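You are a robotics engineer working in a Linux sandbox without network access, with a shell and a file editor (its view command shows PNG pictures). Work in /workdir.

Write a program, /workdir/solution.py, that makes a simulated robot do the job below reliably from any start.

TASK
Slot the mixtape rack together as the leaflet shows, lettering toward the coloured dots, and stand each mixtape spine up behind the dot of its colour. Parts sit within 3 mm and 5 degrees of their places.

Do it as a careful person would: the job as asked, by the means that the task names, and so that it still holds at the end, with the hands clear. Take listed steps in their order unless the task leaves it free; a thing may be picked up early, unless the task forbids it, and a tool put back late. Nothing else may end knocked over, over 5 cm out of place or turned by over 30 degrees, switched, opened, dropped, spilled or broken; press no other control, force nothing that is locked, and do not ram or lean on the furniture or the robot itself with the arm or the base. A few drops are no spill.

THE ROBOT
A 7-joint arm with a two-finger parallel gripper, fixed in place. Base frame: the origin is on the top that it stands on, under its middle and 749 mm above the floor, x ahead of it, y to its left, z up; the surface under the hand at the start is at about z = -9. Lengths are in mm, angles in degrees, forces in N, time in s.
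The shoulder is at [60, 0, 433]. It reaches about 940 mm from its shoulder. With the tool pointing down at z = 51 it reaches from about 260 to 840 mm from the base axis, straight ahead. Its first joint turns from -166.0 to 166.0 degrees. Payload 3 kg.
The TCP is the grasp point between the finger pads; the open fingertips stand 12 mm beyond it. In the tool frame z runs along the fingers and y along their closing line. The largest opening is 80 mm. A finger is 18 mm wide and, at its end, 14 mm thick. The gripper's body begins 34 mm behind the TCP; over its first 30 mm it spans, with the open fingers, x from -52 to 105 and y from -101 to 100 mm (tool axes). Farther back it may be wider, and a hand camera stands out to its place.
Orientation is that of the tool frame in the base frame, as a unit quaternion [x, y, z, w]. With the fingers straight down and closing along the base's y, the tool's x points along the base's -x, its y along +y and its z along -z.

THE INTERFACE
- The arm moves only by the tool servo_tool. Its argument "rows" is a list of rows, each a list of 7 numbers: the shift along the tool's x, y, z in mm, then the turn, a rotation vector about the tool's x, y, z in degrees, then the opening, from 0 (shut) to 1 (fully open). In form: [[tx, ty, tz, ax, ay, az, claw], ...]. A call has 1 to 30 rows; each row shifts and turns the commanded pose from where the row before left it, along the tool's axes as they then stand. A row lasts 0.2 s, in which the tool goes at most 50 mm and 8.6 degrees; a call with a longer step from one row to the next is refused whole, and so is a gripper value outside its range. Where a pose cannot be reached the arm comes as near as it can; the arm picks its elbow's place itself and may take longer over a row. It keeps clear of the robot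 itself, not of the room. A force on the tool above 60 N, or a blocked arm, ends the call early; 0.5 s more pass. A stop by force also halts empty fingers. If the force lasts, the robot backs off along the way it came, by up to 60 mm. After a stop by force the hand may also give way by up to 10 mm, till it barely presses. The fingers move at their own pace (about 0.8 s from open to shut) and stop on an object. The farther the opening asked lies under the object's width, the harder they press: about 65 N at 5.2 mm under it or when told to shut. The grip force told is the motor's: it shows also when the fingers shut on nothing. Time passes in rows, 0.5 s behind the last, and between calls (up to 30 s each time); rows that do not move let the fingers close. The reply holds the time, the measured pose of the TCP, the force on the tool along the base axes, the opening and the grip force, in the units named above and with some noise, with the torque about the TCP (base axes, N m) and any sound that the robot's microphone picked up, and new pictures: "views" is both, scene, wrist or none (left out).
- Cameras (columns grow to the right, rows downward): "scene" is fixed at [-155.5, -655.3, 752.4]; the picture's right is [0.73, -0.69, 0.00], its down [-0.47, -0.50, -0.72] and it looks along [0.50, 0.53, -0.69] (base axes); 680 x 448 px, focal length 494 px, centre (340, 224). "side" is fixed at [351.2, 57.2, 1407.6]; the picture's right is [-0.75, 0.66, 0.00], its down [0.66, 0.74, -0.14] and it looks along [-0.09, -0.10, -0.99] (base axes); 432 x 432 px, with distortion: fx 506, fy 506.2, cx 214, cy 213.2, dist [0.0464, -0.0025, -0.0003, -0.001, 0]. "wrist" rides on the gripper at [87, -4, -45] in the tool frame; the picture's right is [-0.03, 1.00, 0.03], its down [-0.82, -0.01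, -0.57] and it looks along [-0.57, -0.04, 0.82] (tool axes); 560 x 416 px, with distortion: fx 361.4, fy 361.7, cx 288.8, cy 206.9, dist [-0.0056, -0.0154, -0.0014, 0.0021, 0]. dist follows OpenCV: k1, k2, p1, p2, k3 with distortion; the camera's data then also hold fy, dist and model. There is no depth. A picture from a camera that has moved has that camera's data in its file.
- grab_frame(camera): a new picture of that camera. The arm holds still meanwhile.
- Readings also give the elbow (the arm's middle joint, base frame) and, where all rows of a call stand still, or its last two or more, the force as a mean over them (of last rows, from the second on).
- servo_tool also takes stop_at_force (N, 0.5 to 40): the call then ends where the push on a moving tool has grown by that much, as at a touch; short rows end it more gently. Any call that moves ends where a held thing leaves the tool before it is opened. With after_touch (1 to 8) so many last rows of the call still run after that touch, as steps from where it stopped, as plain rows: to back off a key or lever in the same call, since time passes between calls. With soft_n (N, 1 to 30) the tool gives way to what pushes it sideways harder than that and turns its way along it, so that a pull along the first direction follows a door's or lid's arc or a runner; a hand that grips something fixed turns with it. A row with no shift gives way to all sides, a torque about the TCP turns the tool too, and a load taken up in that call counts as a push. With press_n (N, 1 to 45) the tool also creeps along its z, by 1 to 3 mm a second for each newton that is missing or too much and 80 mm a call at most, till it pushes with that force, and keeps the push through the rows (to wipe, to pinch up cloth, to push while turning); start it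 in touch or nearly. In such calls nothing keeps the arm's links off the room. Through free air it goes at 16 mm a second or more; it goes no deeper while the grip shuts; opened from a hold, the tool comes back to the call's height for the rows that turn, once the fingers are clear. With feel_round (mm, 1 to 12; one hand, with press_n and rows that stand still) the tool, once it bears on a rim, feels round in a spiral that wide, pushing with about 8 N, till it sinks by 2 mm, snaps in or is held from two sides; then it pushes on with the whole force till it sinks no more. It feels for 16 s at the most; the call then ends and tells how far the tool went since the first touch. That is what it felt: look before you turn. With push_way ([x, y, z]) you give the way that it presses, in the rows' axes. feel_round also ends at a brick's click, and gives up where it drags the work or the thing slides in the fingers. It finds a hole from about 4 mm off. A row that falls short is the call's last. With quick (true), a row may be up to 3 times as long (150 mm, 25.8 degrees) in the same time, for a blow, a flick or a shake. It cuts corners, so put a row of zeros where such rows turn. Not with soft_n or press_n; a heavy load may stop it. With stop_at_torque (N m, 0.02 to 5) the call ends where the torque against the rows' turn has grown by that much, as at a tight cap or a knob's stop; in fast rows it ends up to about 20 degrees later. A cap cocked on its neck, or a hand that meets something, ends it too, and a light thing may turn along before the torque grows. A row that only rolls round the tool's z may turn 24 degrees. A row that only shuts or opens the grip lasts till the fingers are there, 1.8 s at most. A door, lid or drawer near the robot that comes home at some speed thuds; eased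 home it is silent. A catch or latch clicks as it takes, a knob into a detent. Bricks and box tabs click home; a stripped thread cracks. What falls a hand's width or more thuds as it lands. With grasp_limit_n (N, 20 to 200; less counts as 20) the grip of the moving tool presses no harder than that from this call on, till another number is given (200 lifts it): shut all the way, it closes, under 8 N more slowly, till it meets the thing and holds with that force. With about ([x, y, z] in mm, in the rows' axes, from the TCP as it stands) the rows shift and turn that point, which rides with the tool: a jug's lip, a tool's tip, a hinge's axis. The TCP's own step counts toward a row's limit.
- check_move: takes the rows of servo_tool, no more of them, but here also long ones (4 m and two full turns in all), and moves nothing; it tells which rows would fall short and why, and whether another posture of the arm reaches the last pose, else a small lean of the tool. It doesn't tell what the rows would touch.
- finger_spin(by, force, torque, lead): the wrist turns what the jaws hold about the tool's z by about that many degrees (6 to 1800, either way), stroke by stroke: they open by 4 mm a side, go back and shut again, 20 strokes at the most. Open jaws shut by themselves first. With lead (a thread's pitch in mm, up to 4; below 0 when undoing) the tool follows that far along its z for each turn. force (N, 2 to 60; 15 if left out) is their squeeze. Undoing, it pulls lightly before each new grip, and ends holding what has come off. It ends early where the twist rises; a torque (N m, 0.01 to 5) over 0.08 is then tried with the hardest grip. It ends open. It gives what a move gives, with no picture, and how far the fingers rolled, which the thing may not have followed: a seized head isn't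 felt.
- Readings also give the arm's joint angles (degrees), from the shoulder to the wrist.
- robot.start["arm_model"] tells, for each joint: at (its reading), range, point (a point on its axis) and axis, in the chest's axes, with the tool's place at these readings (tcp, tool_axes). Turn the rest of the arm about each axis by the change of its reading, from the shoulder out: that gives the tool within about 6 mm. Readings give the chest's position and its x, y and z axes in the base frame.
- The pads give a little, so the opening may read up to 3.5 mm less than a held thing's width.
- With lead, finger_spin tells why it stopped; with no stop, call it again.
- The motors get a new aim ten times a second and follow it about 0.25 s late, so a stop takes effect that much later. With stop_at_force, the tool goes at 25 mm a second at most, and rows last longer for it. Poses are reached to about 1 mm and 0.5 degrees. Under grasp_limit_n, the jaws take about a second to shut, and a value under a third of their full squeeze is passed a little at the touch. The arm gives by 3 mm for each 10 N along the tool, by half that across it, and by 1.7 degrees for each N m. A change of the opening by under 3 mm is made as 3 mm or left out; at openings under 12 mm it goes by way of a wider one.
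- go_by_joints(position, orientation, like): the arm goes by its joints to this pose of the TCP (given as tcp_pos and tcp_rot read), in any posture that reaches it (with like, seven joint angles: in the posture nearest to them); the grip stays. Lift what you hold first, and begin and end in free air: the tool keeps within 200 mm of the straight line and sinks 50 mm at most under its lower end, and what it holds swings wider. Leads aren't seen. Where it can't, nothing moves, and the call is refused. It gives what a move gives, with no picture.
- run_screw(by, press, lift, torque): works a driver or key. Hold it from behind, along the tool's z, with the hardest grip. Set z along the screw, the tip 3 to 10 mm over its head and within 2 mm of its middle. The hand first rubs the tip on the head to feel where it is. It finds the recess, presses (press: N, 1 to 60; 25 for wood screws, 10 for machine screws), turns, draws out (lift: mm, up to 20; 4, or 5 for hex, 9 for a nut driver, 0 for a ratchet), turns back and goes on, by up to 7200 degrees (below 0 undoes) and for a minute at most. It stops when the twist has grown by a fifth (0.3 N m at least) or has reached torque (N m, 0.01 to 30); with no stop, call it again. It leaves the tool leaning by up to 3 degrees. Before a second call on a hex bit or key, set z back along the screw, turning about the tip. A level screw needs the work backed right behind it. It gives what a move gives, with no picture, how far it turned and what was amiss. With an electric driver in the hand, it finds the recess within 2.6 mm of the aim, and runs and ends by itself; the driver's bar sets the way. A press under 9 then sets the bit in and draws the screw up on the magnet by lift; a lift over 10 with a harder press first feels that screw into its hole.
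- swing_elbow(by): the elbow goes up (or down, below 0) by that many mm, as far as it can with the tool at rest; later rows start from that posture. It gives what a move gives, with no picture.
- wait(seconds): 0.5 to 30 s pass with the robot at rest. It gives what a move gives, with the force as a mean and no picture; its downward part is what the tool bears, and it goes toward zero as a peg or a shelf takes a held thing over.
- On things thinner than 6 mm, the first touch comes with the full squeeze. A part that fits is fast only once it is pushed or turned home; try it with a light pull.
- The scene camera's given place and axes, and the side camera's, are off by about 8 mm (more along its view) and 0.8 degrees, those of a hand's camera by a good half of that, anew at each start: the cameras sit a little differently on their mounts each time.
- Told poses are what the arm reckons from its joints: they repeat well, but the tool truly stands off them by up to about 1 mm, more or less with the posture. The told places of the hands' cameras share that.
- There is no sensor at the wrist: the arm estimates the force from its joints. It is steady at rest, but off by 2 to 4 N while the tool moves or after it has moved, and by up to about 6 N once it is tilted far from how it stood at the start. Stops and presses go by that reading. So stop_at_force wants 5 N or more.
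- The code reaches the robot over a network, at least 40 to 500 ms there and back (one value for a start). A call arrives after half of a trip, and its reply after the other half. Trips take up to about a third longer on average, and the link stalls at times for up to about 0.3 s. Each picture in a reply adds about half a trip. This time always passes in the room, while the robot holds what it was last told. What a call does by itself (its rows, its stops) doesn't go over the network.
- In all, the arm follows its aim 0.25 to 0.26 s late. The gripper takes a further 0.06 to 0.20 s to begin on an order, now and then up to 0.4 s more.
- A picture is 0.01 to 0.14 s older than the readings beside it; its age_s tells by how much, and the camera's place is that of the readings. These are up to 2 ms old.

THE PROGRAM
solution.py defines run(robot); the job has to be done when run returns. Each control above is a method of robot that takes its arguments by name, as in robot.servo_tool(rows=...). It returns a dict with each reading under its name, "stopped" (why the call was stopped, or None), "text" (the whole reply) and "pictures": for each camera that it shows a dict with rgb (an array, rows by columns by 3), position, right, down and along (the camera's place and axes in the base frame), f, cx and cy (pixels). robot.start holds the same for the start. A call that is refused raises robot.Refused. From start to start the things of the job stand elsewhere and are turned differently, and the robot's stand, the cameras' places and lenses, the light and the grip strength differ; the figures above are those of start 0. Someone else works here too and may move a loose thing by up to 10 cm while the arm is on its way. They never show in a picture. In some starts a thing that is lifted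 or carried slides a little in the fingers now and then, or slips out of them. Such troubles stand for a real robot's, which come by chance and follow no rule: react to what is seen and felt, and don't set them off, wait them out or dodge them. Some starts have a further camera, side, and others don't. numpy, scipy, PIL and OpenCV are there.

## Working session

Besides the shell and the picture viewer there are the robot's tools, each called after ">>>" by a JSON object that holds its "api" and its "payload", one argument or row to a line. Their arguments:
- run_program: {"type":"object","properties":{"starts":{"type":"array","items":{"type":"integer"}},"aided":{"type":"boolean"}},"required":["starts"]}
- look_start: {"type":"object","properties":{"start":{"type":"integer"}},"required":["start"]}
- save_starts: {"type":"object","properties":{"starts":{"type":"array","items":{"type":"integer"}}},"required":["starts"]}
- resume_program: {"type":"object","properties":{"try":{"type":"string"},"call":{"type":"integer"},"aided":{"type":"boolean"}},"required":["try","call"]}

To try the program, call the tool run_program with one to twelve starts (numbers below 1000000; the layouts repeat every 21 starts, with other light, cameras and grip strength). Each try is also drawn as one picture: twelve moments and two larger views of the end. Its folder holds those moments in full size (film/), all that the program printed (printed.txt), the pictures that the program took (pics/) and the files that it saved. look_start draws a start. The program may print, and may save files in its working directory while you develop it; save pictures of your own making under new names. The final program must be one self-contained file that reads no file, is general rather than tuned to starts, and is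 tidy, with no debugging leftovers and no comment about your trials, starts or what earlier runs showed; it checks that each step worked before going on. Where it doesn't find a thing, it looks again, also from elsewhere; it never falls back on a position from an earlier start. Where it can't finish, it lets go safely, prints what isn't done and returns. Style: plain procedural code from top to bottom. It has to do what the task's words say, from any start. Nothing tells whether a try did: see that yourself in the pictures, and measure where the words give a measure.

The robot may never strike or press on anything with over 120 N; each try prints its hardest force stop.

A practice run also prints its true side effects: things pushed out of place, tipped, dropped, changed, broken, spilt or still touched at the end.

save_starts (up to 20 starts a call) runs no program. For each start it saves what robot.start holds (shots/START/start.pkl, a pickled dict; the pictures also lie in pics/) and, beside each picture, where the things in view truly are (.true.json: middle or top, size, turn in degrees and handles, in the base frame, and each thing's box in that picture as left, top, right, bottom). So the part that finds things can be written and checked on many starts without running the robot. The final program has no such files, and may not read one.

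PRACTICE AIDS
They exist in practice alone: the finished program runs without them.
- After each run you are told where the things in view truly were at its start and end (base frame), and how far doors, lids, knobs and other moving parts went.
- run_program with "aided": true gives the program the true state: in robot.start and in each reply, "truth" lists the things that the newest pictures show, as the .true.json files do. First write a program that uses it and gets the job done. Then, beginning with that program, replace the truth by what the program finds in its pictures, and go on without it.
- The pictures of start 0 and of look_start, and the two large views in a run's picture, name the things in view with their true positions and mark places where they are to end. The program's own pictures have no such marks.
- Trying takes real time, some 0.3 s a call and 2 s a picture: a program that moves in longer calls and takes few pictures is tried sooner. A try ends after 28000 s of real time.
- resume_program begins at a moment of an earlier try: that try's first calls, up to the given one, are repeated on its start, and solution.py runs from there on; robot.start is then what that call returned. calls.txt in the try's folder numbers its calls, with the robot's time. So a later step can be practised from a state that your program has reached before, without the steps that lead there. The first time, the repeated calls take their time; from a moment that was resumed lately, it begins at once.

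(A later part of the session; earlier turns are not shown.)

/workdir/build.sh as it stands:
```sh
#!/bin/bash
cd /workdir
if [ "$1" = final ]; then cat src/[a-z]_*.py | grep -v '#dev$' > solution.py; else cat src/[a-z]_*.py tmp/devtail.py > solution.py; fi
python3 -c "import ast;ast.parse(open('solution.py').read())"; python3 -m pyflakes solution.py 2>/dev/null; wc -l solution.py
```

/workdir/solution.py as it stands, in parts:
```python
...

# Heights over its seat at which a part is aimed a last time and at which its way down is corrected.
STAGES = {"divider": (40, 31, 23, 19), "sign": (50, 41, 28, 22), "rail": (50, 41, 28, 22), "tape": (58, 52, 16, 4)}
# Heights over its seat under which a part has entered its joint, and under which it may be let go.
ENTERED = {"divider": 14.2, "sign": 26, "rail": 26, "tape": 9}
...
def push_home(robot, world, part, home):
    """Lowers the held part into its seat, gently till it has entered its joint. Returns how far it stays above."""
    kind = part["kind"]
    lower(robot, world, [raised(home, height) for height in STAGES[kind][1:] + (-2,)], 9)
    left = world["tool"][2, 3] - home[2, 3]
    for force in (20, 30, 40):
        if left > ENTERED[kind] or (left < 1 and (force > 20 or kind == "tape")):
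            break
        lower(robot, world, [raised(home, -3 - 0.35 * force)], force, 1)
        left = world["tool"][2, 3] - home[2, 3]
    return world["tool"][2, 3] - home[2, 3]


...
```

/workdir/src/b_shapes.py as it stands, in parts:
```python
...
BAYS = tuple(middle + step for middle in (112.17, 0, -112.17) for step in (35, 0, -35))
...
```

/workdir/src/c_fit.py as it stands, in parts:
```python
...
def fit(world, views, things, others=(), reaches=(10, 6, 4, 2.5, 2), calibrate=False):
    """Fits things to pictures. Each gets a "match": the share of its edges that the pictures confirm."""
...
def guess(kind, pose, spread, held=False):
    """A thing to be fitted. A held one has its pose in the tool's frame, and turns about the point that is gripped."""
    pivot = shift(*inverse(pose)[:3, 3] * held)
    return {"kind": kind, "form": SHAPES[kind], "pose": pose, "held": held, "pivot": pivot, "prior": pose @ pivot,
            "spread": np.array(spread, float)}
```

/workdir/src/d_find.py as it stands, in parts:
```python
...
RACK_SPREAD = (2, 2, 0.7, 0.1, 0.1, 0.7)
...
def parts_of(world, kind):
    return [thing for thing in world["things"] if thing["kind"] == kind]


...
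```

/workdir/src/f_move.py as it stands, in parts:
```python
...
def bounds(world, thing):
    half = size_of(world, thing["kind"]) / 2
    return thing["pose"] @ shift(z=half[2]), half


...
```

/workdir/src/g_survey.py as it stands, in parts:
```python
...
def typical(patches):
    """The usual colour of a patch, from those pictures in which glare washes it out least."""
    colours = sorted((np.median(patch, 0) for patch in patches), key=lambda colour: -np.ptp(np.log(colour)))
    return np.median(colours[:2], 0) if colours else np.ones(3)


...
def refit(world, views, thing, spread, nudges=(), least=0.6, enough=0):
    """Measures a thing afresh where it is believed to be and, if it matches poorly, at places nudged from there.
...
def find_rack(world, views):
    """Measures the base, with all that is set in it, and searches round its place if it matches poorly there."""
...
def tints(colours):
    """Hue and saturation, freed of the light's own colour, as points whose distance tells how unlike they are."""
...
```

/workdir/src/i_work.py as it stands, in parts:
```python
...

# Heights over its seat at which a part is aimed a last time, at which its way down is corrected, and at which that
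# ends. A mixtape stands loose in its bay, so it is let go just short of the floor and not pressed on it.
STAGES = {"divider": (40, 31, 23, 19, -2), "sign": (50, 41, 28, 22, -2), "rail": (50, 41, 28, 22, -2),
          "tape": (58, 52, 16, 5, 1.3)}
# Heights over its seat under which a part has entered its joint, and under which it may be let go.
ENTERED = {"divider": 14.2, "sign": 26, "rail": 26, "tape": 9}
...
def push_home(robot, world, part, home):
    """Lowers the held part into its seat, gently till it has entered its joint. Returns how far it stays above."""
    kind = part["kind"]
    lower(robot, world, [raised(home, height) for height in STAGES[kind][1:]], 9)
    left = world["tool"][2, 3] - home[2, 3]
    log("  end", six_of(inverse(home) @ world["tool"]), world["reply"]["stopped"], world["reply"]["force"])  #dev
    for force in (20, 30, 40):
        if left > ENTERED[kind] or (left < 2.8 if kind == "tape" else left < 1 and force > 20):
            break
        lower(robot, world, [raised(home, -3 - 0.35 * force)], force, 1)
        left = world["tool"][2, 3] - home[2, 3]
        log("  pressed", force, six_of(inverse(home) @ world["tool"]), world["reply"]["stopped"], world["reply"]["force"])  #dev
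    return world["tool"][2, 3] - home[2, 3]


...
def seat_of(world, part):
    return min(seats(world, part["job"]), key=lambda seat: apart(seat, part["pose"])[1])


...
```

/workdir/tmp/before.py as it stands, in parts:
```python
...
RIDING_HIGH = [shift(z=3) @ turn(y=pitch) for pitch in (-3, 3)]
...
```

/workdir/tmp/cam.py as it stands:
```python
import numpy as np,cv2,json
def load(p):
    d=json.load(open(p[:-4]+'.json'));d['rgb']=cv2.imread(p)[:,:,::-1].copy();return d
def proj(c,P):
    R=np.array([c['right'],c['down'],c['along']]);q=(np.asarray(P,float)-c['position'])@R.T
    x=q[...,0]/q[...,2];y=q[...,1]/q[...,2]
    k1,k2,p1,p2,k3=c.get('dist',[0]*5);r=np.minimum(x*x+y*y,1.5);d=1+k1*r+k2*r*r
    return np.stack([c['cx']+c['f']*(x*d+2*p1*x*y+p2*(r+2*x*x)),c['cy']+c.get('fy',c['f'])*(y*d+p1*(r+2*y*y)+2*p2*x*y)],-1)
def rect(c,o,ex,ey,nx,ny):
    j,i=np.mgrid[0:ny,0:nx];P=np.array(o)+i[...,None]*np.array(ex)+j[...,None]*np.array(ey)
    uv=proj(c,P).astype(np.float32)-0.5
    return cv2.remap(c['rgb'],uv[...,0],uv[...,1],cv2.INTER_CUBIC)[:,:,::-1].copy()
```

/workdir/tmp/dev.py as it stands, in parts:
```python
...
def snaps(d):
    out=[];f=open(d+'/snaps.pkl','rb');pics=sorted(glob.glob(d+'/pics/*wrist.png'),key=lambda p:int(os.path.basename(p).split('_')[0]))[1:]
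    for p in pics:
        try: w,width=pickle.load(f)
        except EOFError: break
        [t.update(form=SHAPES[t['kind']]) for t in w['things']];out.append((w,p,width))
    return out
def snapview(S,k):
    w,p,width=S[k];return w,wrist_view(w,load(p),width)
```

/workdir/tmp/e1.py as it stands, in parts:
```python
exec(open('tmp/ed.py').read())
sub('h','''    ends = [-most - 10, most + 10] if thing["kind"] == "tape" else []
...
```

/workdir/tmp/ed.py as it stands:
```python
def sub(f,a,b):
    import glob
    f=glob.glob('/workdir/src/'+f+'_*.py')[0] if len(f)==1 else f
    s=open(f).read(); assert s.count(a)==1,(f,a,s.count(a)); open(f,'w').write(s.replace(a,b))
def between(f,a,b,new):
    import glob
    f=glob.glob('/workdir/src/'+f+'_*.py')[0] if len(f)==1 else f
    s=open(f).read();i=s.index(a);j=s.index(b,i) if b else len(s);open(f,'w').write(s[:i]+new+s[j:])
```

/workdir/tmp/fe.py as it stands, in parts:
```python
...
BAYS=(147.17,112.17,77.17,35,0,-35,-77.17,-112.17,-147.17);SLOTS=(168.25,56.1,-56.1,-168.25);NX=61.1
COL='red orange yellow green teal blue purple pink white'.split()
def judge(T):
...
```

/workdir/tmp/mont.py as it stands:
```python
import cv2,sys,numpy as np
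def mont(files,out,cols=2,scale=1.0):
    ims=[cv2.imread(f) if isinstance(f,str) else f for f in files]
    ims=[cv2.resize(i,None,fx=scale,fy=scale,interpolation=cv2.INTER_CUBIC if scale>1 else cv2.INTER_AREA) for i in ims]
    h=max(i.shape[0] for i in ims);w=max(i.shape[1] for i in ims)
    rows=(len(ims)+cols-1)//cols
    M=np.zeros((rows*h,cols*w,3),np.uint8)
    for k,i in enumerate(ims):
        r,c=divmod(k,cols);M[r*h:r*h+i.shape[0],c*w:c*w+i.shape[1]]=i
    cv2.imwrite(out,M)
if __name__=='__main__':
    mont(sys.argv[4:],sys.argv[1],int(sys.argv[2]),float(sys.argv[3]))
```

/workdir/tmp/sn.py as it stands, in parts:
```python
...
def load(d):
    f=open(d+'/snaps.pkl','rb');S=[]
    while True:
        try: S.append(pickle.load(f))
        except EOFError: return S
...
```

```bash
cd /workdir && grep -c 'def read_dots' runs/035_start105/solution.py runs/036_start115/solution.py runs/037_start120/solution.py; cat runs/035_start105/printed.txt | tail -8; grep -n -i -e '^dots' -e DROP runs/035_start105/log.txt | head; echo; tail -5 runs/035_start113/printed.txt; tail -32 runs/035_start113/log.txt | cut -c1-160; python3 tmp/fe.py 048 | head -8
```

```text
runs/035_start105/solution.py:1
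runs/036_start115/solution.py:1
runs/037_start120/solution.py:1
divider 4: the fingers don't hold it
the mixtape for dot 1: the fingers don't hold it
the mixtape for dot 3: the fingers don't hold it
the mixtape for dot 5: the fingers don't hold it
The rack is built and all mixtapes are in their places.
72:dots 0.4 (1, 2)
135:DROP divider [2.9 299.8 153.3 -1.6 -3.1 -7.0]
316:DROP tape [71.1 -366.2 105.8 -1.6 -1.5 1.7]
508:DROP tape [67.9 -292.3 99.1 1.2 2.3 -1.3]
564:DROP tape [59.1 -171.3 152.7 1.1 -4.8 -9.1]

the mixtape for dot 5: it is not where it was
the mixtape for dot 5: no grip brings it to its place
the mixtape for dot 9: it doesn't sit right
the mixtape for dot 5: it is not where it was
The rack is built and all mixtapes are in their places.
 snap 331 t 2897.8
 snap 332 t 2900.1
  refit base  [0.1 0.1 0.6 -0.2 0.4 -0.1] 0.87 1522
  refit tape  [1.0 0.7 0.0 0.6 -0.1 0.8] 0.94 73
  refit tape  [0.6 -0.0 0.1 -0.3 -0.3 0.2] 0.95 80
  refit tape  [0.4 0.6 0.4 0.8 0.4 0.2] 0.99 58
  refit tape  [-0.8 0.1 0.0 -0.2 -0.2 0.5] 0.94 70
  refit tape  [0.5 0.2 0.0 0.7 0.3 0.1] 0.96 82
  refit tape  [0.3 0.6 0.0 0.3 -0.1 0.0] 0.9 60
  refit tape  [-0.5 -0.1 0.1 0.1 0.4 0.2] 0.98 82
  refit tape  [-0.8 -0.1 -0.2 -0.7 -0.4 -0.0] 0.93 73
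  refit tape  [-0.5 -0.2 -0.1 -0.2 0.4 0.1] 0.96 65
FINAL [1.0 0.7 0.8 0.8 2.4 1.4 0.9 0.8 1.1 0.8 0.6 2.3 1.4 0.7 0.4]
 snap 333 t 2900.1
  refit base  [-0.2 -0.3 0.4 -0.1 -0.0 0.0] 0.89 488
  refit tape  [1.2 -0.2 0.2 -0.2 0.3 0.2] 0.89 31
  misfit [1.2 -0.4 0.5 1.2 0.0 -0.1]
 snap 334 t 2917.7
 snap 335 t 2919.5
 snap 336 t 2921.8
  refit base  [-0.0 0.0 -0.0 -0.0 0.1 -0.0] 0.88 1529
  refit tape  [-0.1 -0.1 -0.1 -0.2 0.0 -0.1] 0.92 72
  refit tape  [-0.1 -0.1 -0.0 -0.0 0.0 -0.0] 0.96 82
  refit tape  [1.3 0.2 0.7 -0.2 1.6 -0.2] 0.93 56
  refit tape  [0.1 0.2 -0.0 0.1 -0.1 -0.1] 0.94 70
  refit tape  [0.0 -0.1 -0.0 0.1 0.1 -0.0] 0.95 83
  refit tape  [-0.0 0.4 -0.0 0.3 0.0 -0.0] 0.93 61
  refit tape  [0.1 0.1 -0.0 0.0 0.0 -0.0] 0.97 81
  refit tape  [0.0 0.1 -0.1 -0.1 -0.2 -0.0] 0.93 72
  refit tape  [-0.1 -0.1 -0.0 -0.1 0.1 -0.0] 0.97 66
FINAL [1.0 0.7 0.7 0.8 2.6 1.4 0.8 0.7 1.1 0.8 0.6 2.7 1.3 0.8 0.5]
END real 3366 cpu 510
048_start138 teal 3.4 [ 3.3  0.6 -0.1] purple 1.1 [-0.9  0.7 -0.1] yaw 1.0 est 2.4 <<<<
048_start140 teal 2.9 [-0.1  0.2  2.9] blue 2.3 [-1.1 -0.5  1.9] yaw 1.0 est 2.4 <<<<
048_start143 pink 1.7 [ 0.4 -0.4  1.6] teal 1.6 [-0.2 -0.2  1.6] yaw 1.0 est 2.0 
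048_start144 green 2.6 [-0.  -0.   2.6] teal 2.1 [-1.3 -0.   1.6] yaw 1.0 est 1.7 <<<<
048_start145 orange 3.5 [-1.2 -0.3  3.3] green 3.3 [0.4 0.4 3.3] yaw 1.0 est 2.4 <<<<
048_start146 blue 4.4 [ 0.8 -0.3  4.3] pink 3.4 [0.4 0.8 3.3] yaw 1.0 est 2.6 <<<<
048_start147 teal 3.0 [-0.2  0.1  3. ] blue 2.4 [-1.3  0.1  2. ] yaw 1.0 est 2.4 <<<<
048_start148 green 2.5 [-0.3  0.5  2.5] white 2.5 [-0.1  0.3  2.5] yaw 1.0 est 2.4 
```

```bash
cd /workdir && sed -n '/^def find_rack/,$p' src/g_survey.py; grep -n 'SPREAD = ' -A2 src/*.py | cut -c1-170
```

```text
def find_rack(world, views):
    """Measures the base, with all that is set in it, and searches round its place if it matches poorly there."""
    base = world["base"]
    if refit(world, views, base, RACK_SPREAD, AROUND, 0.77) is not False:
        return
    trace(views)
    form = rack_shape(world)
    points = moved(placed(world, base, None), form["points"][::16])
    tangents = form["tangents"][::16] @ base["pose"][:3, :3].T
    seen = [visible(world, view, points, [dict(base, form=form)]) for view in views]
    shifts = np.array([shift(x, y) for x, y in itertools.product(range(-114, 115, 3), repeat=2)
                       if np.hypot(x, y) < 115])
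    found = []
    for angle in np.arange(-30, 31, 1.5):
        changes = base["pose"] @ shifts @ turn(z=angle) @ inverse(base["pose"])
        likeness = sum(support(view, changes, points[some], tangents[some])[0].sum(1)
                       for view, some in zip(views, seen))
        found.append((likeness.max(), shifts[likeness.argmax()] @ turn(z=angle)))
    nudges = [nudge for _, nudge in sorted(found, key=lambda entry: -entry[0])[:4]]
    if not (refit(world, views, base, RACK_SPREAD, nudges, 0.5)
            or refit(world, views, base, RACK_SPREAD, (), 0.35, 900)):
        raise Trouble("the rack can't be found again")


def still_standing(world, views, part, least):
    """Like `refit`, for a part that stood in its holder and may have been knocked aslant."""
    found = refit(world, views, part, STANDING_SPREAD[part["kind"]], AROUND[:4], least, 30)
    if found is False and refit(world, views, part, FALLEN_SPREAD, LEANS, least, 60):
        part["fallen"], found = tilt(part["pose"]) > 3, True
    part["doubted"] = found is False
    return found or refit(world, views, part, STANDING_SPREAD[part["kind"]], AROUND[:4], 0.66, 30)


def take_stock(world, views, least):
    """Brings what is known about the rack and the loose parts into line with new pictures."""
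    find_rack(world, views)
    for part in world["things"][1:]:
        if part.get("job"):
            found = part["kind"] != "tape" or refit(world, views, part, (2, 1, 1, 0.7, 1, 1), RIDING_HIGH, 0.45)
        elif part.get("fallen"):
            found = refit(world, views, part, FALLEN_SPREAD, LEANS, least - 0.03, 30)
        else:
            found = still_standing(world, views, part, least)
        if found is False:
            forget(world, part)
    find_parts(world, views, least, 50)


def read_tapes(world, views):
    """Adds to what is known of each mixtape's colour, from the rims of its spine and ends."""
    along, rim = np.linspace(-0.47, 0.47, 24), (-0.35, 0.35)
    patches = [(along, rim, [1]), ([-0.5], rim, 0.6 + along / 2), ([0.5], rim, 0.6 + along / 2)]
    for tape in parts_of(world, "tape"):
        for patch in patches + [(along, [side], [0.92]) for side in (-0.5, 0.5) if tape.get("fallen")]:
            tape["colours"] = tape.get("colours", []) + patch_colours(world, views, face_points(world, tape, *patch))


def right_way_up(world, views, tape):
    """A mixtape that has fallen, with its frame set so that z points away from its label and to its spine."""
    turned = dict(tape, pose=tape["pose"] @ shift(z=size_of(world, "tape")[2]) @ turn(y=180))
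    return max((tape, turned), key=lambda one: max(lettering(world, views, one, side) or 0 for side in (-1, 1))
               + 0.3 * one["pose"][2, 2] ** 3)


def look_round(robot, world, point, bearings, least):
    """Looks at the place under a point from several sides, for parts that have been moved or have fallen."""
    frame = shift(*point[:2], world["level"]) @ turn(z=heading(world["kit"]))
    views = views_of(robot, world, frame, [(0, 0, 370, bearing, 22) for bearing in bearings])
    for _ in range(4 if views else 0):
        take_stock(world, views, least)
        finds = (find_fallen(world, views, kind, point, least - 0.03) for kind in COUNT if missing(world, kind))
        part = next(filter(None, finds), None) if len(views) > 2 else None
        if part is None:
            break
        world["things"].append(right_way_up(world, views, part) if part["kind"] == "tape" else part)
    read_tapes(world, views)


def face_points(world, part, xs, ys, zs):
    """A grid on a part, given in shares of its length, thickness and height."""
    return moved(part["pose"], np.array(list(itertools.product(xs, ys, zs))) * size_of(world, part["kind"]))


def tints(colours):
    """Hue and saturation, freed of the light's own colour, as points whose distance tells how unlike they are."""
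    palest = min(colours, key=lambda colour: np.ptp(np.log(colour)))
    colours = np.array(colours) / (palest if np.ptp(np.log(palest)) < 0.2 else 1)
    red, green, blue = colours.T / colours.max(1)
    points = np.c_[red - (green + blue) / 2, (green - blue) * 0.866]
    saturation = np.linalg.norm(points, axis=1, keepdims=True)
    return np.c_[points / (saturation + 0.07), 0.7 * saturation]


def lettering(world, views, part, side):
    """How much writing the pictures show on a face of the sign or on a mixtape's label; None if it is out of sight."""
    reach, height = (0.28, 0.78) if part["kind"] == "sign" else (0.1, 0.27)
    points = face_points(world, part, np.linspace(-reach, reach, 90), [side / 2], height + np.array([-0.06, 0, 0.06]))
    facing = [view for view in views
              if unit(view["camera"][:3, 3] - points.mean(0)) @ part["pose"][:3, 1] * side > 0.12]
    contrasts = [abs(np.diff(np.log(patch[:, 0] + 25))).mean() for patch in patch_colours(world, facing, points)]
    return np.median(contrasts) if contrasts else None


src/c_fit.py:74:MOUNT_SPREAD = np.array([4, 4, 6, 0.7, 0.7, 0.7])
src/c_fit.py-75-
src/c_fit.py-76-
--
src/d_find.py:4:STANDING_SPREAD = {kind: (6, 6, 0.7, 0.15 if kind == "tape" else 2, 0.3, 3) for kind in COUNT}
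src/d_find.py:5:SEATED_SPREAD = {kind: (2, 1, 0.3, 0.7, 0.3, 1) if kind == "tape" else (2, 2, 2, 2, 1.5, 1.5) for kind in COUNT}
src/d_find.py:6:FALLEN_SPREAD = (6, 6, 6, 6, 6, 6)
src/d_find.py:7:BASE_SPREAD = (20, 20, 40, 0.15, 0.15, 3)
src/d_find.py:8:RACK_SPREAD = (2, 2, 0.7, 0.1, 0.1, 0.7)
src/d_find.py-9-LEAFLET_END = -165
src/d_find.py-10-
```

```bash
cd /workdir && python3 - <<'E'
exec(open('tmp/ed.py').read())
sub('i','''# Heights over its seat at which a part is aimed a last time, at which its way down is corrected, and at which that
# ends. A mixtape stands loose in its bay, so it is let go just short of the floor and not pressed on it.
STAGES = {"divider": (40, 31, 23, 19, -2), "sign": (50, 41, 28, 22, -2), "rail": (50, 41, 28, 22, -2),
          "tape": (58, 52, 16, 5, 1.3)}
''','''# Heights over its seat at which a part is aimed a last time and at which its way down is corrected.
STAGES = {"divider": (40, 31, 23, 19), "sign": (50, 41, 28, 22), "rail": (50, 41, 28, 22), "tape": (58, 52, 16, 4)}
''')
sub('i','''STAGES[kind][1:]], 9)''','''STAGES[kind][1:] + (-2,)], 9)''')
sub('i','''(left < 2.8 if kind == "tape" else left < 1 and force > 20):''','''(left < 1 and (force > 20 or kind == "tape")):''')
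E
./build.sh final; cmp solution.py tmp/final_039.py && echo same; cat tmp/dev.py; cat tmp/why.py; diff <(sed -n '/^def read_tapes/,/^def right_way/p;/^def tints/,/^def lettering/p;/^def sort_tapes/,/^def in_the/p;/^def typical/,/^def /p;/^def ring_colour/,/^def dott/p;/^def read_dots/,/^def forget/p' runs/035_start105/solution.py) <(sed -n '/^def read_tapes/,/^def right_way/p;/^def tints/,/^def lettering/p;/^def sort_tapes/,/^def in_the/p;/^def typical/,/^def /p;/^def ring_colour/,/^def dott/p;/^def read_dots/,/^def forget/p' solution.py)
```

```text
2034 solution.py
same
import sys,glob,json,pickle,os,time;sys.path.insert(0,'/workdir/tmp')
from cam import load
from mont import mont
for _f in sorted(glob.glob('/workdir/src/[a-y]_*.py')): exec(compile(open(_f).read(),_f,'exec'))
np.set_printoptions(suppress=True,precision=2,linewidth=170)
def draw(world,view,things,scale=2,others=()):
    im=cv2.resize(np.clip(255*(view['image']/255)**0.7,0,255).astype(np.uint8)[:,:,::-1],None,fx=scale,fy=scale,interpolation=cv2.INTER_CUBIC)
    for t in things:
        h=edge_hits(world,view,t,things+list(others),2)
        if not h: continue
        uv=(project(view,moved(placed(world,t,view),SHAPES[t['kind']]['points'][h['expected']]))+.5)*scale-.5
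        for p,g in zip(uv,h['confirmed']): cv2.circle(im,(int(p[0]*4),int(p[1]*4)),3,(0,255,0) if g else (0,0,255),-1,cv2.LINE_AA,2)
    return im
KIND={'rack divider':'divider','front rail':'rail','rack sign':'sign','tape rack base':'base'}
def truth_things(T):
    out=[]
    for t in T:
        k=KIND.get(t['name'],'tape' if t['name'].endswith('mixtape') else None)
        if k: out.append(dict(guess(k,shift(*t['centre'][:2],t['foot_top_z'][0])@turn(z=t['yaw']+(90 if k=='base' else 0)),[1,1,1,.2 if k=='base' else 2,.2,1]),name=t['name']))
    return out
def shot(s):
    st=pickle.load(open(f'/workdir/shots/{s}/start.pkl','rb'));T=json.load(open(f'/workdir/shots/{s}/pics/000_scene.true.json'))['things']
    things=truth_things(T);sg=[t for t in things if t['kind']=='sign'][0];scale=[t for t in T if t['name']=='rack sign'][0]['size'][0]/370
    if not any(t['kind']=='base' for t in things): things.append(dict(guess('base',sg['pose']@turn(z=-90)@shift(x=-131.5*scale),[1]*6),name='base'))
    return st,things,scale
SHOTS=sorted(int(x) for x in os.listdir('/workdir/shots'))
def log(*a):
    if os.environ.get('V'): print(*a)
def replay(d):
    D=pickle.load(open(d+'/survey.pkl','rb'));views=D['views']
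    for v in views: v['image']=v['image'].astype(np.float32);v['slack']=np.eye(4)
    world=dict(told_mount=D['told_mount'],mount=D['told_mount'],scale=.97,things=[])
    queue=views if D.get('ordered') else [views[0],views[-2],views[-1]]+views[1:-2]
    queue=list(queue)
    def nxt(*a):
        if not queue: return None
        v=queue.pop(0);v['camera']=v['tool']@world['mount'];return v
    def fb(r,w):
        v=nxt();return base_in(w,v,D['kit'][:3,3]),v
    globals().update(look=nxt,find_base=fb)
    return world,survey(None,world),D
def snaps(d):
    out=[];f=open(d+'/snaps.pkl','rb');pics=sorted(glob.glob(d+'/pics/*wrist.png'),key=lambda p:int(os.path.basename(p).split('_')[0]))[1:]
    for p in pics:
        try: w,width=pickle.load(f)
        except EOFError: break
        [t.update(form=SHAPES[t['kind']]) for t in w['things']];out.append((w,p,width))
    return out
def snapview(S,k):
    w,p,width=S[k];return w,wrist_view(w,load(p),width)
import sys;B=sys.argv[1:];sys.argv=['x','tape']
exec(open('tmp/plan2.py').read())
def last_world(a):
    d,*k=a.split(':');S=snaps(sorted(glob.glob('runs/*'+d+'/snaps.pkl'))[-1][:-10]);w=S[int(k[0])-1 if k else -1][0]
    w.update(opening=44);w.setdefault('bad spots',[]);return w
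if __name__=='__main__':
  for a in B:
    w=last_world(a);F=[t for t in w['things'] if t.get('fallen') and not t.get('job')]
    for part in F:
        kind=part['kind'];job=[j for j in mkjobs() if j['kind']==kind and not any(t.get('job') and t['job']['at']==j['at'] for t in parts_of(w,kind))][0]
        if os.environ.get('FAR'):
            for t,y in zip([t for t in parts_of(w,'divider') if t.get('job')],SLOTS[::-1]): t['job']=dict(job,at=(0,y));t['pose']=seats(w,t['job'])[0]
            job=dict(job,at=(0,SLOTS[0]))
        print(a,kind,six_of(inverse(w['kit'])@bounds(w,part)[0])[:3].round(),round(tilt(part['pose'])),recover(w,part,job),flush=True)
23c23
<     """Takes the dots' colours. In full light two may look alike; they are looked at from all sides, so the hand shades them."""
---
>     """Takes the dots' colours. Two that look alike in full light are looked at closely, till the hand shades them."""
29d28
<         log("dots", unlike, pair)  #dev
59c58
<     """Gives each mixtape that has no bay yet, or has fallen, the free bay whose dot is most like it."""
---
>     """Gives each mixtape that has no bay yet, or was lost and found again, the free bay whose dot is most like it."""
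63c62
<         given = [[tape.get("bay") == bay and not tape.get("fallen") for bay in BAYS] for tape in tapes]
---
>         given = [[tape.get("bay") == bay and not tape.get("stray") for bay in BAYS] for tape in tapes]
```

```bash
cd /workdir && cat > tmp/cs.py <<'E'
exec(open('tmp/dev.py').read())
S=snaps('runs/'+sys.argv[1]);last=None
for k,(w,p,_) in enumerate(S):
    if 'dots' not in w: continue
    T=[t for t in w['truth'] if t['name'].endswith('mixtape')];out=[]
    for t in parts_of(w,'tape'):
        c=(w['tool']@bounds(w,t)[0] if t['held'] else bounds(w,t)[0])[:3,3]
        n=min(T,key=lambda x:np.linalg.norm(c-x['centre']),default=None)
        if n and np.linalg.norm(c-n['centre'])<12 and 'bay' in t and 'red orange yellow green teal blue purple pink white'.split()[BAYS.index(t['bay'])]!=n['name'].split()[0]: out.append((n['name'],BAYS.index(t['bay'])+1))
    if out and last is None:
        last=k;print(k,out)
        tapes=parts_of(w,'tape');C=[typical(t['colours']) for t in tapes];X=tints(C)
        for t,c,x in sorted(zip(tapes,C,X),key=lambda e:-e[0]['bay']): print(BAYS.index(t['bay'])+1,c,x,w['dots'][BAYS.index(t['bay'])],len(t['colours']),bounds(w,t)[0][:3,3])
E
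python3 tmp/cs.py 035_start105; sed -n '/^def patch_colours/,/^def dottiness/p' src/g_survey.py;  sed -n '/^def typical/,/^def /p' src/*.py
```

```text
125 [('purple mixtape', 8), ('pink mixtape', 7)]
def patch_colours(world, views, points):
    """The colours at some points, for each picture that shows most of them."""
    seen = [visible(world, view, points, world["things"]) for view in views]
    return [colours_at(view, project(view, points[None, shown]))[0] + 1
            for view, shown in zip(views, seen) if shown.mean() > 0.6]


def ring_colour(world, views, base, bay, radius):
    """The colour on a circle round the middle of a bay's dot."""
    angles = np.arange(12) * np.pi / 6
    ring = np.c_[DOT_X + radius * np.cos(angles), bay + radius * np.sin(angles), np.full(12, BASE_TOP)]
    return typical(patch_colours(world, views, moved(base, ring * world["scale"])))


def typical(patches):
    """The usual colour of a patch, from those pictures in which glare washes it out least."""
    colours = sorted((np.median(patch, 0) for patch in patches), key=lambda colour: -np.ptp(np.log(colour)))
    return np.median(colours[:2], 0) if colours else np.ones(3)


def dottiness(world, views, base):
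def typical(patches):
    """The usual colour of a patch, from those pictures in which glare washes it out least."""
    colours = sorted((np.median(patch, 0) for patch in patches), key=lambda colour: -np.ptp(np.log(colour)))
    return np.median(colours[:2], 0) if colours else np.ones(3)


def dottiness(world, views, base):Traceback (most recent call last):
  File "/workdir/tmp/cs.py", line 12, in <module>
    tapes=parts_of(w,'tape');C=[typical(t['colours']) for t in tapes];X=tints(C)
                                        ~^^^^^^^^^^^
KeyError: 'colours'
```

```bash
cd /workdir && sed -n '555,625p' runs/035_start105/log.txt | cut -c1-150; cat > tmp/cs.py <<'E'
exec(open('tmp/dev.py').read())
S=snaps('runs/'+sys.argv[1]);last=None
for k,(w,p,_) in enumerate(S):
    if 'dots' not in w: continue
    T=[t for t in w['truth'] if t['name'].endswith('mixtape')];out=[]
    for t in parts_of(w,'tape'):
        c=(w['tool']@bounds(w,t)[0] if t['held'] else bounds(w,t)[0])[:3,3]
        n=min(T,key=lambda x:np.linalg.norm(c-x['centre']),default=None)
        if not t.get('job'): out.append((n['name'][:4] if n and np.linalg.norm(c-n['centre'])<12 else '?',BAYS.index(t['bay'])+1 if 'bay' in t else None,'F'*bool(t.get('fallen'))))
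    if int(sys.argv[2])<=k<=int(sys.argv[3]): print(k+1,out)
E
python3 tmp/cs.py 035_start105 112 128
```

```text
 snap 120 t 1309.0
  refit base  [0.2 0.1 -0.1 -0.1 -0.0 0.1] 0.93 196
  refit tape  [0.1 0.2 0.0 0.4 -0.0 -0.1] 0.98 16
  misfit [0.1 0.3 0.0 0.1 0.1 0.0]
take tape [14.0 0.0 60.6 -179.3 0.0 15.7] -0.0 0 8 9.8
 snap 121 t 1315.1
  refit tape  [-0.2 0.1 0.5 -0.1 0.1 0.1] 0.98 39
  width 16.0 15.8 [0.2, 0.4, -0.4]
  lifted [-0.6, 1.0, -1.4] 16.0 None
DROP tape [59.1 -171.3 152.7 1.1 -4.8 -9.1]
TROUBLE the mixtape for dot 5 the fingers don't hold it [340.8 -289.0 214.7 -174.9 29.8 7.3]
 snap 122 t 1344.1
 snap 123 t 1347.0
 snap 124 t 1350.1
 snap 125 t 1356.8
  refit base  [-0.5 -0.3 -0.1 0.1 -0.0 -0.1] 0.94 1419
  refit tape  [-0.1 0.1 0.2 -0.0 0.2 -0.0] 0.95 128
  refit tape  [0.0 -0.5 0.2 0.0 -0.2 -0.1] 0.97 90
  refit tape  [0.0 0.0 0.0 0.0 0.0 -0.0] 0.0 0
  refit tape  [-0.5 -0.2 0.8 0.0 0.3 0.0] 0.94 123
  refit tape  [-0.2 -0.1 -0.0 -0.0 0.0 0.2] 0.97 43
  refit tape  [-0.4 -6.7 0.2 0.6 0.4 -0.6] 0.77 130
  refit tape  [0.3 0.4 1.0 6.7 -0.2 -0.5] 0.83 133
  refit tape  [0.0 0.0 0.0 -0.0 0.0 0.0] 0.0 0
  refit tape  [0.0 0.0 0.0 0.0 -0.0 -0.0] 0.0 0
cand fallen tape 0.94 150 [386.8 -342.2 39.6] 90.029
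cand fallen tape 0.94 150 [386.7 -342.1 39.9] 90.003
cand fallen tape 0.94 150 [386.8 -342.2 39.7] 89.998
cand fallen tape 0.94 150 [386.7 -342.2 39.7] 89.978
cand fallen tape 0.89 148 [388.0 -342.8 38.1] 89.57
cand fallen tape 0.85 150 [387.5 -342.5 38.9] 90.213
cand fallen tape 0.94 150 [386.7 -342.2 39.7] 89.971
cand fallen tape 0.76 48 [187.5 -207.2 159.0] 64.721
cand fallen tape 0.89 41 [351.1 -218.7 31.7] 1.452
cand fallen tape 0.75 48 [187.4 -207.5 158.8] 115.352
  refit base  [0.0 0.0 -0.0 0.0 -0.0 0.0] 0.94 1418
  refit tape  [-0.1 -0.0 0.1 -0.0 0.0 0.0] 0.95 128
  refit tape  [0.1 0.0 0.1 0.0 -0.1 0.0] 0.96 90
  refit tape  [0.0 0.0 0.0 -0.0 -0.0 -0.0] 0.0 0
  refit tape  [0.1 0.5 0.1 0.3 -0.1 -0.0] 0.94 117
  refit tape  [0.0 -0.0 -0.0 0.0 -0.0 0.0] 0.97 43
  refit tape  [-0.0 -0.1 0.1 -0.1 0.0 0.0] 0.99 98
  refit tape  [0.0 0.0 0.0 0.0 0.0 0.0] 0.0 0
  refit tape  [0.0 0.0 0.0 -0.0 -0.0 -0.0] 0.0 0
  refit tape  [0.1 -0.3 0.0 0.0 0.0 0.2] 0.94 150
 snap 126 t 1370.3
 snap 127 t 1373.4
 snap 128 t 1380.5
 snap 129 t 1383.4
  refit tape  [-0.2 0.6 -0.3 0.1 0.0 -0.1] 0.97 156
stand up 90.089 to [-103.1 281.2 0.0 0.0 -0.0 -90.0]
take tape [-41.9 0.0 62.4 155.9 -0.0 90.0] -0.0 29 8 11.1
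 snap 130 t 1392.8
  refit tape  [0.2 0.4 -0.4 -0.5 -0.3 0.2] 0.87 39
  width 16.0 15.8 [2.4, 1.3, 1.5]
  lifted [1.4, 0.3, -0.4] 16.0 None
 snap 131 t 1419.9
  refit tape held [-0.6 0.0 0.5 0.0 -0.3 0.0] 0.99 12
  true [0.2 -0.2 -1.3] 0 -0.621
  set down [-0.8 0.0 -1.1 0.2 -0.3 -0.1] -0.086 STOP [-0.8, -0.3, 0.7]
 snap 132 t 1440.6
 snap 133 t 1445.5
  other posture [48.2 -0.6 -4.6 160.1 3.6 28.9 -170.1] [76.9 -0.7 -33.5 160.1 3.3 28.9 -170.0]
 snap 134 t 1447.6
 snap 135 t 1451.1
  refit tape  [0.5 -0.1 -1.1 -0.1 -0.1 0.2] 0.98 145
take tape [-14.0 0.0 60.6 0.0 170.0 0.0] 0.0 1 8 9.9
 snap 136 t 1459.3
  refit tape  [-0.1 0.2 0.6 0.1 -0.4 0.0] 1.0 28
  width 16.0 15.8 [-0.6, 0.4, -1.1]
  lifted [-0.2, 0.5, -0.8] 16.0 None
113 [('whit', 9, ''), ('teal', 5, ''), ('blue', 6, ''), ('purp', 7, 'F'), ('gree', 4, ''), ('pink', 8, ''), ('yell', 3, '')]
114 [('whit', 9, ''), ('teal', 5, ''), ('blue', 6, ''), ('purp', 7, 'F'), ('gree', 4, ''), ('pink', 8, ''), ('yell', 3, '')]
115 [('whit', 9, ''), ('teal', 5, ''), ('blue', 6, ''), ('purp', 7, 'F'), ('gree', 4, ''), ('pink', 8, ''), ('yell', 3, '')]
116 [('whit', 9, ''), ('teal', 5, ''), ('blue', 6, ''), ('purp', 7, 'F'), ('gree', 4, ''), ('pink', 8, '')]
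117 [('whit', 9, ''), ('teal', 5, ''), ('blue', 6, ''), ('purp', 7, 'F'), ('gree', 4, ''), ('pink', 8, '')]
118 [('whit', 9, ''), ('teal', 5, ''), ('blue', 6, ''), ('purp', 7, 'F'), ('gree', 4, ''), ('pink', 8, '')]
119 [('whit', 9, ''), ('teal', 5, ''), ('blue', 6, ''), ('purp', 7, 'F'), ('gree', 4, ''), ('pink', 8, '')]
120 [('whit', 9, ''), ('teal', 5, ''), ('blue', 6, ''), ('purp', 7, 'F'), ('pink', 8, '')]
121 [('whit', 9, ''), ('teal', 5, ''), ('blue', 6, ''), ('purp', 7, 'F'), ('pink', 8, '')]
122 [('whit', 9, ''), ('blue', 6, ''), ('purp', 7, 'F'), ('pink', 8, '')]
123 [('whit', 9, ''), ('blue', 6, ''), ('purp', 7, 'F'), ('pink', 8, '')]
124 [('whit', 9, ''), ('blue', 6, ''), ('purp', 7, 'F'), ('pink', 8, '')]
125 [('whit', 9, ''), ('blue', 6, ''), ('purp', 7, 'F'), ('pink', 8, '')]
126 [('whit', 9, ''), ('blue', 6, ''), ('purp', 8, 'F'), ('pink', 7, 'F'), ('teal', 5, 'F')]
127 [('whit', 9, ''), ('blue', 6, ''), ('purp', 8, 'F'), ('pink', 7, 'F'), ('teal', 5, 'F')]
128 [('whit', 9, ''), ('blue', 6, ''), ('purp', 8, 'F'), ('pink', 7, 'F'), ('teal', 5, 'F')]
129 [('whit', 9, ''), ('blue', 6, ''), ('purp', 8, 'F'), ('pink', 7, 'F'), ('teal', 5, 'F')]
```

```bash
cd /workdir && sed -n '/^def guess/,/^def /p;/^def fit(/,/^def /p' src/c_fit.py src/b_shapes.py; sed -n '/^def views_of/,/^def /p' src/g_survey.py;  sed -n '/^def seats/,/^def /p' src/*.py
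```

```text
def fit(world, views, things, others=(), reaches=(10, 6, 4, 2.5, 2), calibrate=False):
    """Fits things to pictures. Each gets a "match": the share of its edges that the pictures confirm."""
    for reach in reaches:
        hits = all_hits(world, views, things, list(others), reach)
        adjust(world, views, things, hits, reach, calibrate)
    for t, thing in enumerate(things):
        weights = [(thing["form"]["weights"][hit["expected"]], hit["confirmed"]) for _, k, hit in hits if k == t]
        thing["shown"] = sum(w.sum() for w, _ in weights)
        thing["match"] = sum(w[good].sum() for w, good in weights) / max(thing["shown"], 5)
    return hits


def guess(kind, pose, spread, held=False):
def guess(kind, pose, spread, held=False):
    """A thing to be fitted. A held one has its pose in the tool's frame, and turns about the point that is gripped."""
    pivot = shift(*inverse(pose)[:3, 3] * held)
    return {"kind": kind, "form": SHAPES[kind], "pose": pose, "held": held, "pivot": pivot, "prior": pose @ pivot,
            "spread": np.array(spread, float)}


# ---------------------------------------------------------------- the kit's shapes, up to a scale that is measured

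SLOTS = (168.25, 56.1, -56.1, -168.25)
BAYS = tuple(middle + step for middle in (112.17, 0, -112.17) for step in (35, 0, -35))
BASE_TOP, RIB_TOP, DOT_X, NOTCH_X = 21, 33, -71, 61.1
SEAT_Z = {"divider": 5, "sign": 29.7, "rail": 29.7, "tape": BASE_TOP}
UPRIGHT = turn(x=90)
ACROSS = turn(z=90) @ turn(x=90)


def prism(frame, half, *loops):
def views_of(robot, world, frame, plan):
    views = [look(robot, world, moved(frame, [(x, y, 30)])[0], distance, heading(frame) + bearing, slant)
             for x, y, distance, bearing, slant in plan]
    return [view for view in views if view]


def calibrated(world, views, scale):
def seats(world, job):
    """The poses in the rack that are right for a job's part."""
    base, kind = world["base"]["pose"], job["kind"]
    seat = base @ shift(*np.r_[job["at"], SEAT_Z[kind]] * world["scale"]) @ turn(z=-90 * (kind in ("sign", "rail")))
    return [seat] if kind == "sign" else [seat, seat @ turn(z=180)]


def tray_boxes(world):
```

```bash
cd /workdir && sed -n '/^def adjust/,/^def /p' src/c_fit.py; cat > tmp/sc.py <<'E'
exec(open('tmp/dev.py').read())
import copy,fe
V={'now':((2,1,1,.7,1,1),RIDING_HIGH,None),
   'wide':((4,2,4,2,3,2),RIDING_HIGH,None),
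   'joint':((4,2,4,2,3,2),(),1)}
R={k:[] for k in V}
for d in sum([sorted(glob.glob('runs/'+a+'*')) for a in sys.argv[1:]],[]):
    S=snaps(d);N,E,_=fe.judge(pickle.load(open(d+'/end.pkl','rb')));E=E[7:]
    for name,(sp,nud,joint) in V.items():
        w=copy.copy(S[-1][0]);w['things']=[dict(t) for t in w['things']];w['base']=w['things'][0]
        views=[snapview(S,k)[1] for k in (-3,-2,-1)]
        find_rack(w,views);T=sorted(parts_of(w,'tape'),key=lambda t:-t['bay'])
        for t in T: t['pose']=seat_of(w,t)
        if joint:
            for t in w['things']: t.update(guess(t['kind'],t['pose'],sp if t['kind']=='tape' else RACK_SPREAD if t['kind']=='base' else (1,1,1,.5,.5,.5)))
            fit(w,views,w['things'],reaches=(6,4,3,2,2))
        else:
            for t in T: refit(w,views,t,sp,nud,0.45)
        M=np.array([w['base']['pose'][:3,:3].T@(bounds(w,t)[0]-bounds(w,dict(t,pose=seat_of(w,t)))[0])[:3,3] for t in T])
        R[name].append(np.c_[M,E])
        if os.environ.get('P'): print(d,name,'\n',np.c_[M,E].T.round(1))
for k,r in R.items():
    r=np.vstack(r);D=r[:,:3]-r[:,3:]
    print(k,'bias',D.mean(0),'rms',D.std(0),'max',abs(D).max(0),'slope',[np.polyfit(r[:,3+i],r[:,i],1)[0].round(2) for i in (0,2)])
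E
time python3 tmp/sc.py 048 035_start113 038_start102 040
```

```text
def adjust(world, views, things, hits, reach, calibrate):
    """Moves the things, within their "spread" about their "prior", till their edges lie on those found."""
    first_thing = 7 + 6 * len(views)
    slack = ARM_SLACK if len(views) > 1 else ARM_SLACK * 1e-3
    spread = np.concatenate([np.r_[MOUNT_SPREAD, 0.05] * (1 if calibrate else 1e-5)]
                            + [slack] * len(views) + [thing["spread"] for thing in things])
    for _ in range(3):
        strain = np.concatenate([np.r_[six_of(inverse(world["told_mount"]) @ world["mount"]), 0] * calibrate]
                                + [six_of(view["slack"]) for view in views]
                                + [six_of(inverse(thing["prior"]) @ thing["pose"] @ thing["pivot"])
                                   for thing in things])
        matrix, vector = np.diag(spread ** -2.0), strain / spread ** 2
        for v, t, hit in hits:
            misses, slopes, noise = misses_and_slopes(world, hit)
            weights = hit["weights"] / noise ** 2 / (1 + (misses / np.maximum(1.5 * noise, reach / 3)) ** 2)
            columns = np.r_[0:7, 7 + 6 * v:13 + 6 * v, first_thing + 6 * t:first_thing + 6 * t + 6]
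            matrix[np.ix_(columns, columns)] += slopes.T @ (slopes * weights[:, None])
            vector[columns] += slopes.T @ (misses * weights)
        step = -np.linalg.solve(matrix, vector)
        if calibrate:
            world["mount"] = world["mount"] @ pose_of(step[:6])
            world["scale"] += step[6]
        for view, six in zip(views, step[7:first_thing].reshape(-1, 6)):
            view["slack"] = view["slack"] @ pose_of(six)
            view["camera"] = view["tool"] @ view["slack"] @ world["mount"]
        for thing, six in zip(things, step[first_thing:].reshape(-1, 6)):
            thing["pose"] = thing["pose"] @ thing["pivot"] @ pose_of(six) @ inverse(thing["pivot"])


def all_hits(world, views, things, others, reach):
now bias [ 0.06  0.07 -0.5 ] rms [0.45 0.42 0.61] max [1.39 1.18 2.2 ] slope [np.float64(0.77), np.float64(0.64)]
wide bias [ 0.02  0.05 -0.36] rms [0.47 0.47 0.68] max [1.38 1.37 1.68] slope [np.float64(0.8), np.float64(0.83)]
joint bias [-0.08 -0.1   0.33] rms [0.51 0.47 0.65] max [4.22 1.35 1.95] slope [np.float64(0.62), np.float64(0.74)]
real	2m52.936s
user	2m52.419s
sys	0m0.300s
```

```bash
cd /workdir && grep -n -e '^take tape' -e misfit -e ' end ' -e pressed -e felt -e TROUBLE -e ' true' runs/048_start138/log.txt | sed -n '/take tape/,$p' | cut -c1-140; echo; grep -n -B22 -m1 "sit right" runs/048_start140/log.txt | cut -c1-140
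```

```text
207:take tape [7.0 0.0 60.3 0.0 180.0 0.0] 0.0 0 8 10.2
216:  true [0.2 -0.1 -0.3] 0 0.659
220:  true [0.0 -1.3 -0.7] 0 0.659
221:  end [0.0 0.2 -0.4 0.0 -0.1 -0.1] None [0.6, -2.5, 0.3]
225:  misfit [-0.0 0.3 0.0 -0.0 -0.4 -0.1]
226:take tape [-7.0 0.0 60.3 0.0 170.0 0.0] -0.0 1 8 8.6
233:  true [-0.1 -0.2 -0.2] 0 -0.341
237:  true [-0.2 -0.7 -0.9] 1 0.659
238:  end [0.1 -0.1 -1.0 -0.1 0.2 -0.0] None [-1.1, -3.1, 0.0]
242:  misfit [0.1 0.1 0.1 0.1 -0.1 0.2]
243:take tape [-7.0 0.0 60.3 0.0 170.0 0.0] -0.0 1 8 7.6
250:  true [-0.6 -0.1 -0.6] 0 0.659
254:  true [-0.1 -0.1 0.4] 1 0.659
255:  end [-0.5 0.1 -1.0 0.1 0.3 -0.0] None [-0.6, -1.8, 0.8]
259:  misfit [1.7 -0.2 0.2 1.7 0.1 0.3]
264:  misfit [0.0 -0.7 -0.4 -0.0 -0.4 1.0]
265:take tape [7.0 0.0 60.3 -179.3 0.0 15.7] 0.0 0 8 4.3
272:  true [0.9 0.2 -0.3] 0 0.659
276:  true [0.2 0.4 -0.3] 0 0.659
277:  end [-0.6 0.4 -1.7 0.1 0.2 -0.4] None [-1.5, 0.1, 1.3]
281:  misfit [-1.8 -0.0 0.2 -1.8 0.1 0.2]
286:  misfit [1.1 1.3 0.7 1.1 1.3 -0.2]
287:take tape [14.0 0.0 60.3 -0.0 -170.0 -0.0] -0.0 0 8 9.5
294:  true [-0.6 0.2 0.6] 0 0.659
298:  true [-0.4 -0.1 -0.1] 0 0.659
299:  end [0.8 0.0 -3.1 0.2 -0.3 -0.2] STOP [-1.4, -1.6, 1.6]
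300:  pressed 20 [-0.9 0.3 -3.1 -0.0 -0.6 -0.3] STOP [1.4, -1.3, 0.6]
301:  pressed 30 [-1.0 -0.1 -2.0 0.1 -1.9 0.2] STOP [-1.9, -1.0, 3.0]
305:  misfit [0.8 0.0 0.1 0.8 0.1 0.1]
306:take tape [0.0 0.0 60.3 0.0 180.0 0.0] 0.0 0 8 2.0
313:  true [-0.3 -0.5 0.1] 0 -0.341
317:  true [0.1 -0.4 -0.5] 0 0.659
318:  end [0.2 0.1 -1.0 -0.2 0.2 -0.0] None [-0.4, -0.9, -0.4]
322:  misfit [0.0 0.2 0.2 0.0 0.1 -0.2]
323:take tape [0.0 0.0 60.3 0.0 180.0 0.0] -0.0 0 8 1.1
330:  true [0.1 -0.1 -0.4] 0 0.659
334:  true [-0.5 -0.1 -0.3] 0 0.659
335:  end [0.6 -0.1 -0.5 -0.3 -0.2 0.5] None [0.4, -1.1, 1.3]
339:  misfit [-0.7 0.5 -0.1 -0.7 -0.4 -0.5]
340:take tape [21.0 0.0 60.3 -0.0 -170.0 -0.0] -0.0 1 8 5.0
347:  true [0.1 0.2 0.6] 0 0.659
351:  true [-0.5 -0.3 0.2] 0 0.659
352:  end [-0.1 0.0 -1.5 -0.0 -0.0 -0.1] None [-0.7, -1.9, 2.8]
356:  misfit [-0.1 -0.1 0.0 -0.1 0.0 -0.0]
357:take tape [0.0 0.0 60.3 0.0 180.0 0.0] 0.0 0 8 0.8
364:  true [-0.4 -0.4 0.4] 0 -0.341
368:  true [0.3 -0.4 -0.4] 0 0.659
369:  end [0.2 -0.5 -1.1 0.0 -0.2 0.1] None [0.3, 1.1, 2.8]
373:  misfit [-0.3 0.1 0.1 -0.3 0.1 0.2]

427- snap 96 t 1105.3
428- snap 97 t 1107.2
429-  refit base  [-0.4 -0.0 -0.5 0.0 -0.1 0.2] 0.82 1555
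430-  refit tape  [-0.6 0.3 0.6 0.7 0.2 -0.1] 0.94 55
431-  refit tape  [-0.0 0.0 1.1 0.6 0.0 0.9] 0.92 75
432-  refit tape  [-3.9 -0.0 -0.2 0.3 0.1 1.0] 0.94 79
433-  refit tape  [0.2 0.7 0.7 0.5 1.2 0.1] 0.97 84
434-  refit tape  [0.1 -0.4 0.7 0.2 -0.5 0.3] 0.92 74
435-  refit tape  [0.3 -0.1 0.7 -0.1 -0.1 -0.0] 0.9 72
436-  refit tape  [0.1 0.7 0.0 0.2 0.2 -0.2] 0.9 80
437-  refit tape  [-1.5 0.4 0.9 -0.1 1.1 0.8] 0.96 50
438-  refit tape  [-0.3 -0.9 0.8 -0.3 0.1 0.5] 0.91 80
439-FINAL [1.7 1.6 3.0 0.9 1.1 0.3 0.5 1.2 1.0 1.4 1.1 1.5 0.7 1.1 0.8]
440- snap 98 t 1107.2
441-  refit base  [0.3 -0.1 -0.0 -0.1 0.0 -0.1] 0.86 486
442-  refit tape  [0.4 1.5 2.9 0.0 -2.7 2.2] 0.85 27
443-  misfit [0.5 -0.5 0.4 0.3 3.6 5.5]
444- snap 99 t 1130.8
445- snap 100 t 1135.2
446-  refit base  [-0.4 -0.4 0.1 0.0 0.1 0.1] 0.86 816
447-  refit tape  [-3.3 -0.4 -0.3 0.1 -0.0 0.8] 0.98 35
448-  misfit [-3.3 -1.1 -0.3 -3.3 0.4 -0.3]
449:TROUBLE the mixtape for dot 5 it doesn't sit right [317.0 -154.7 223.7 -101.0 135.6 15.2]
```

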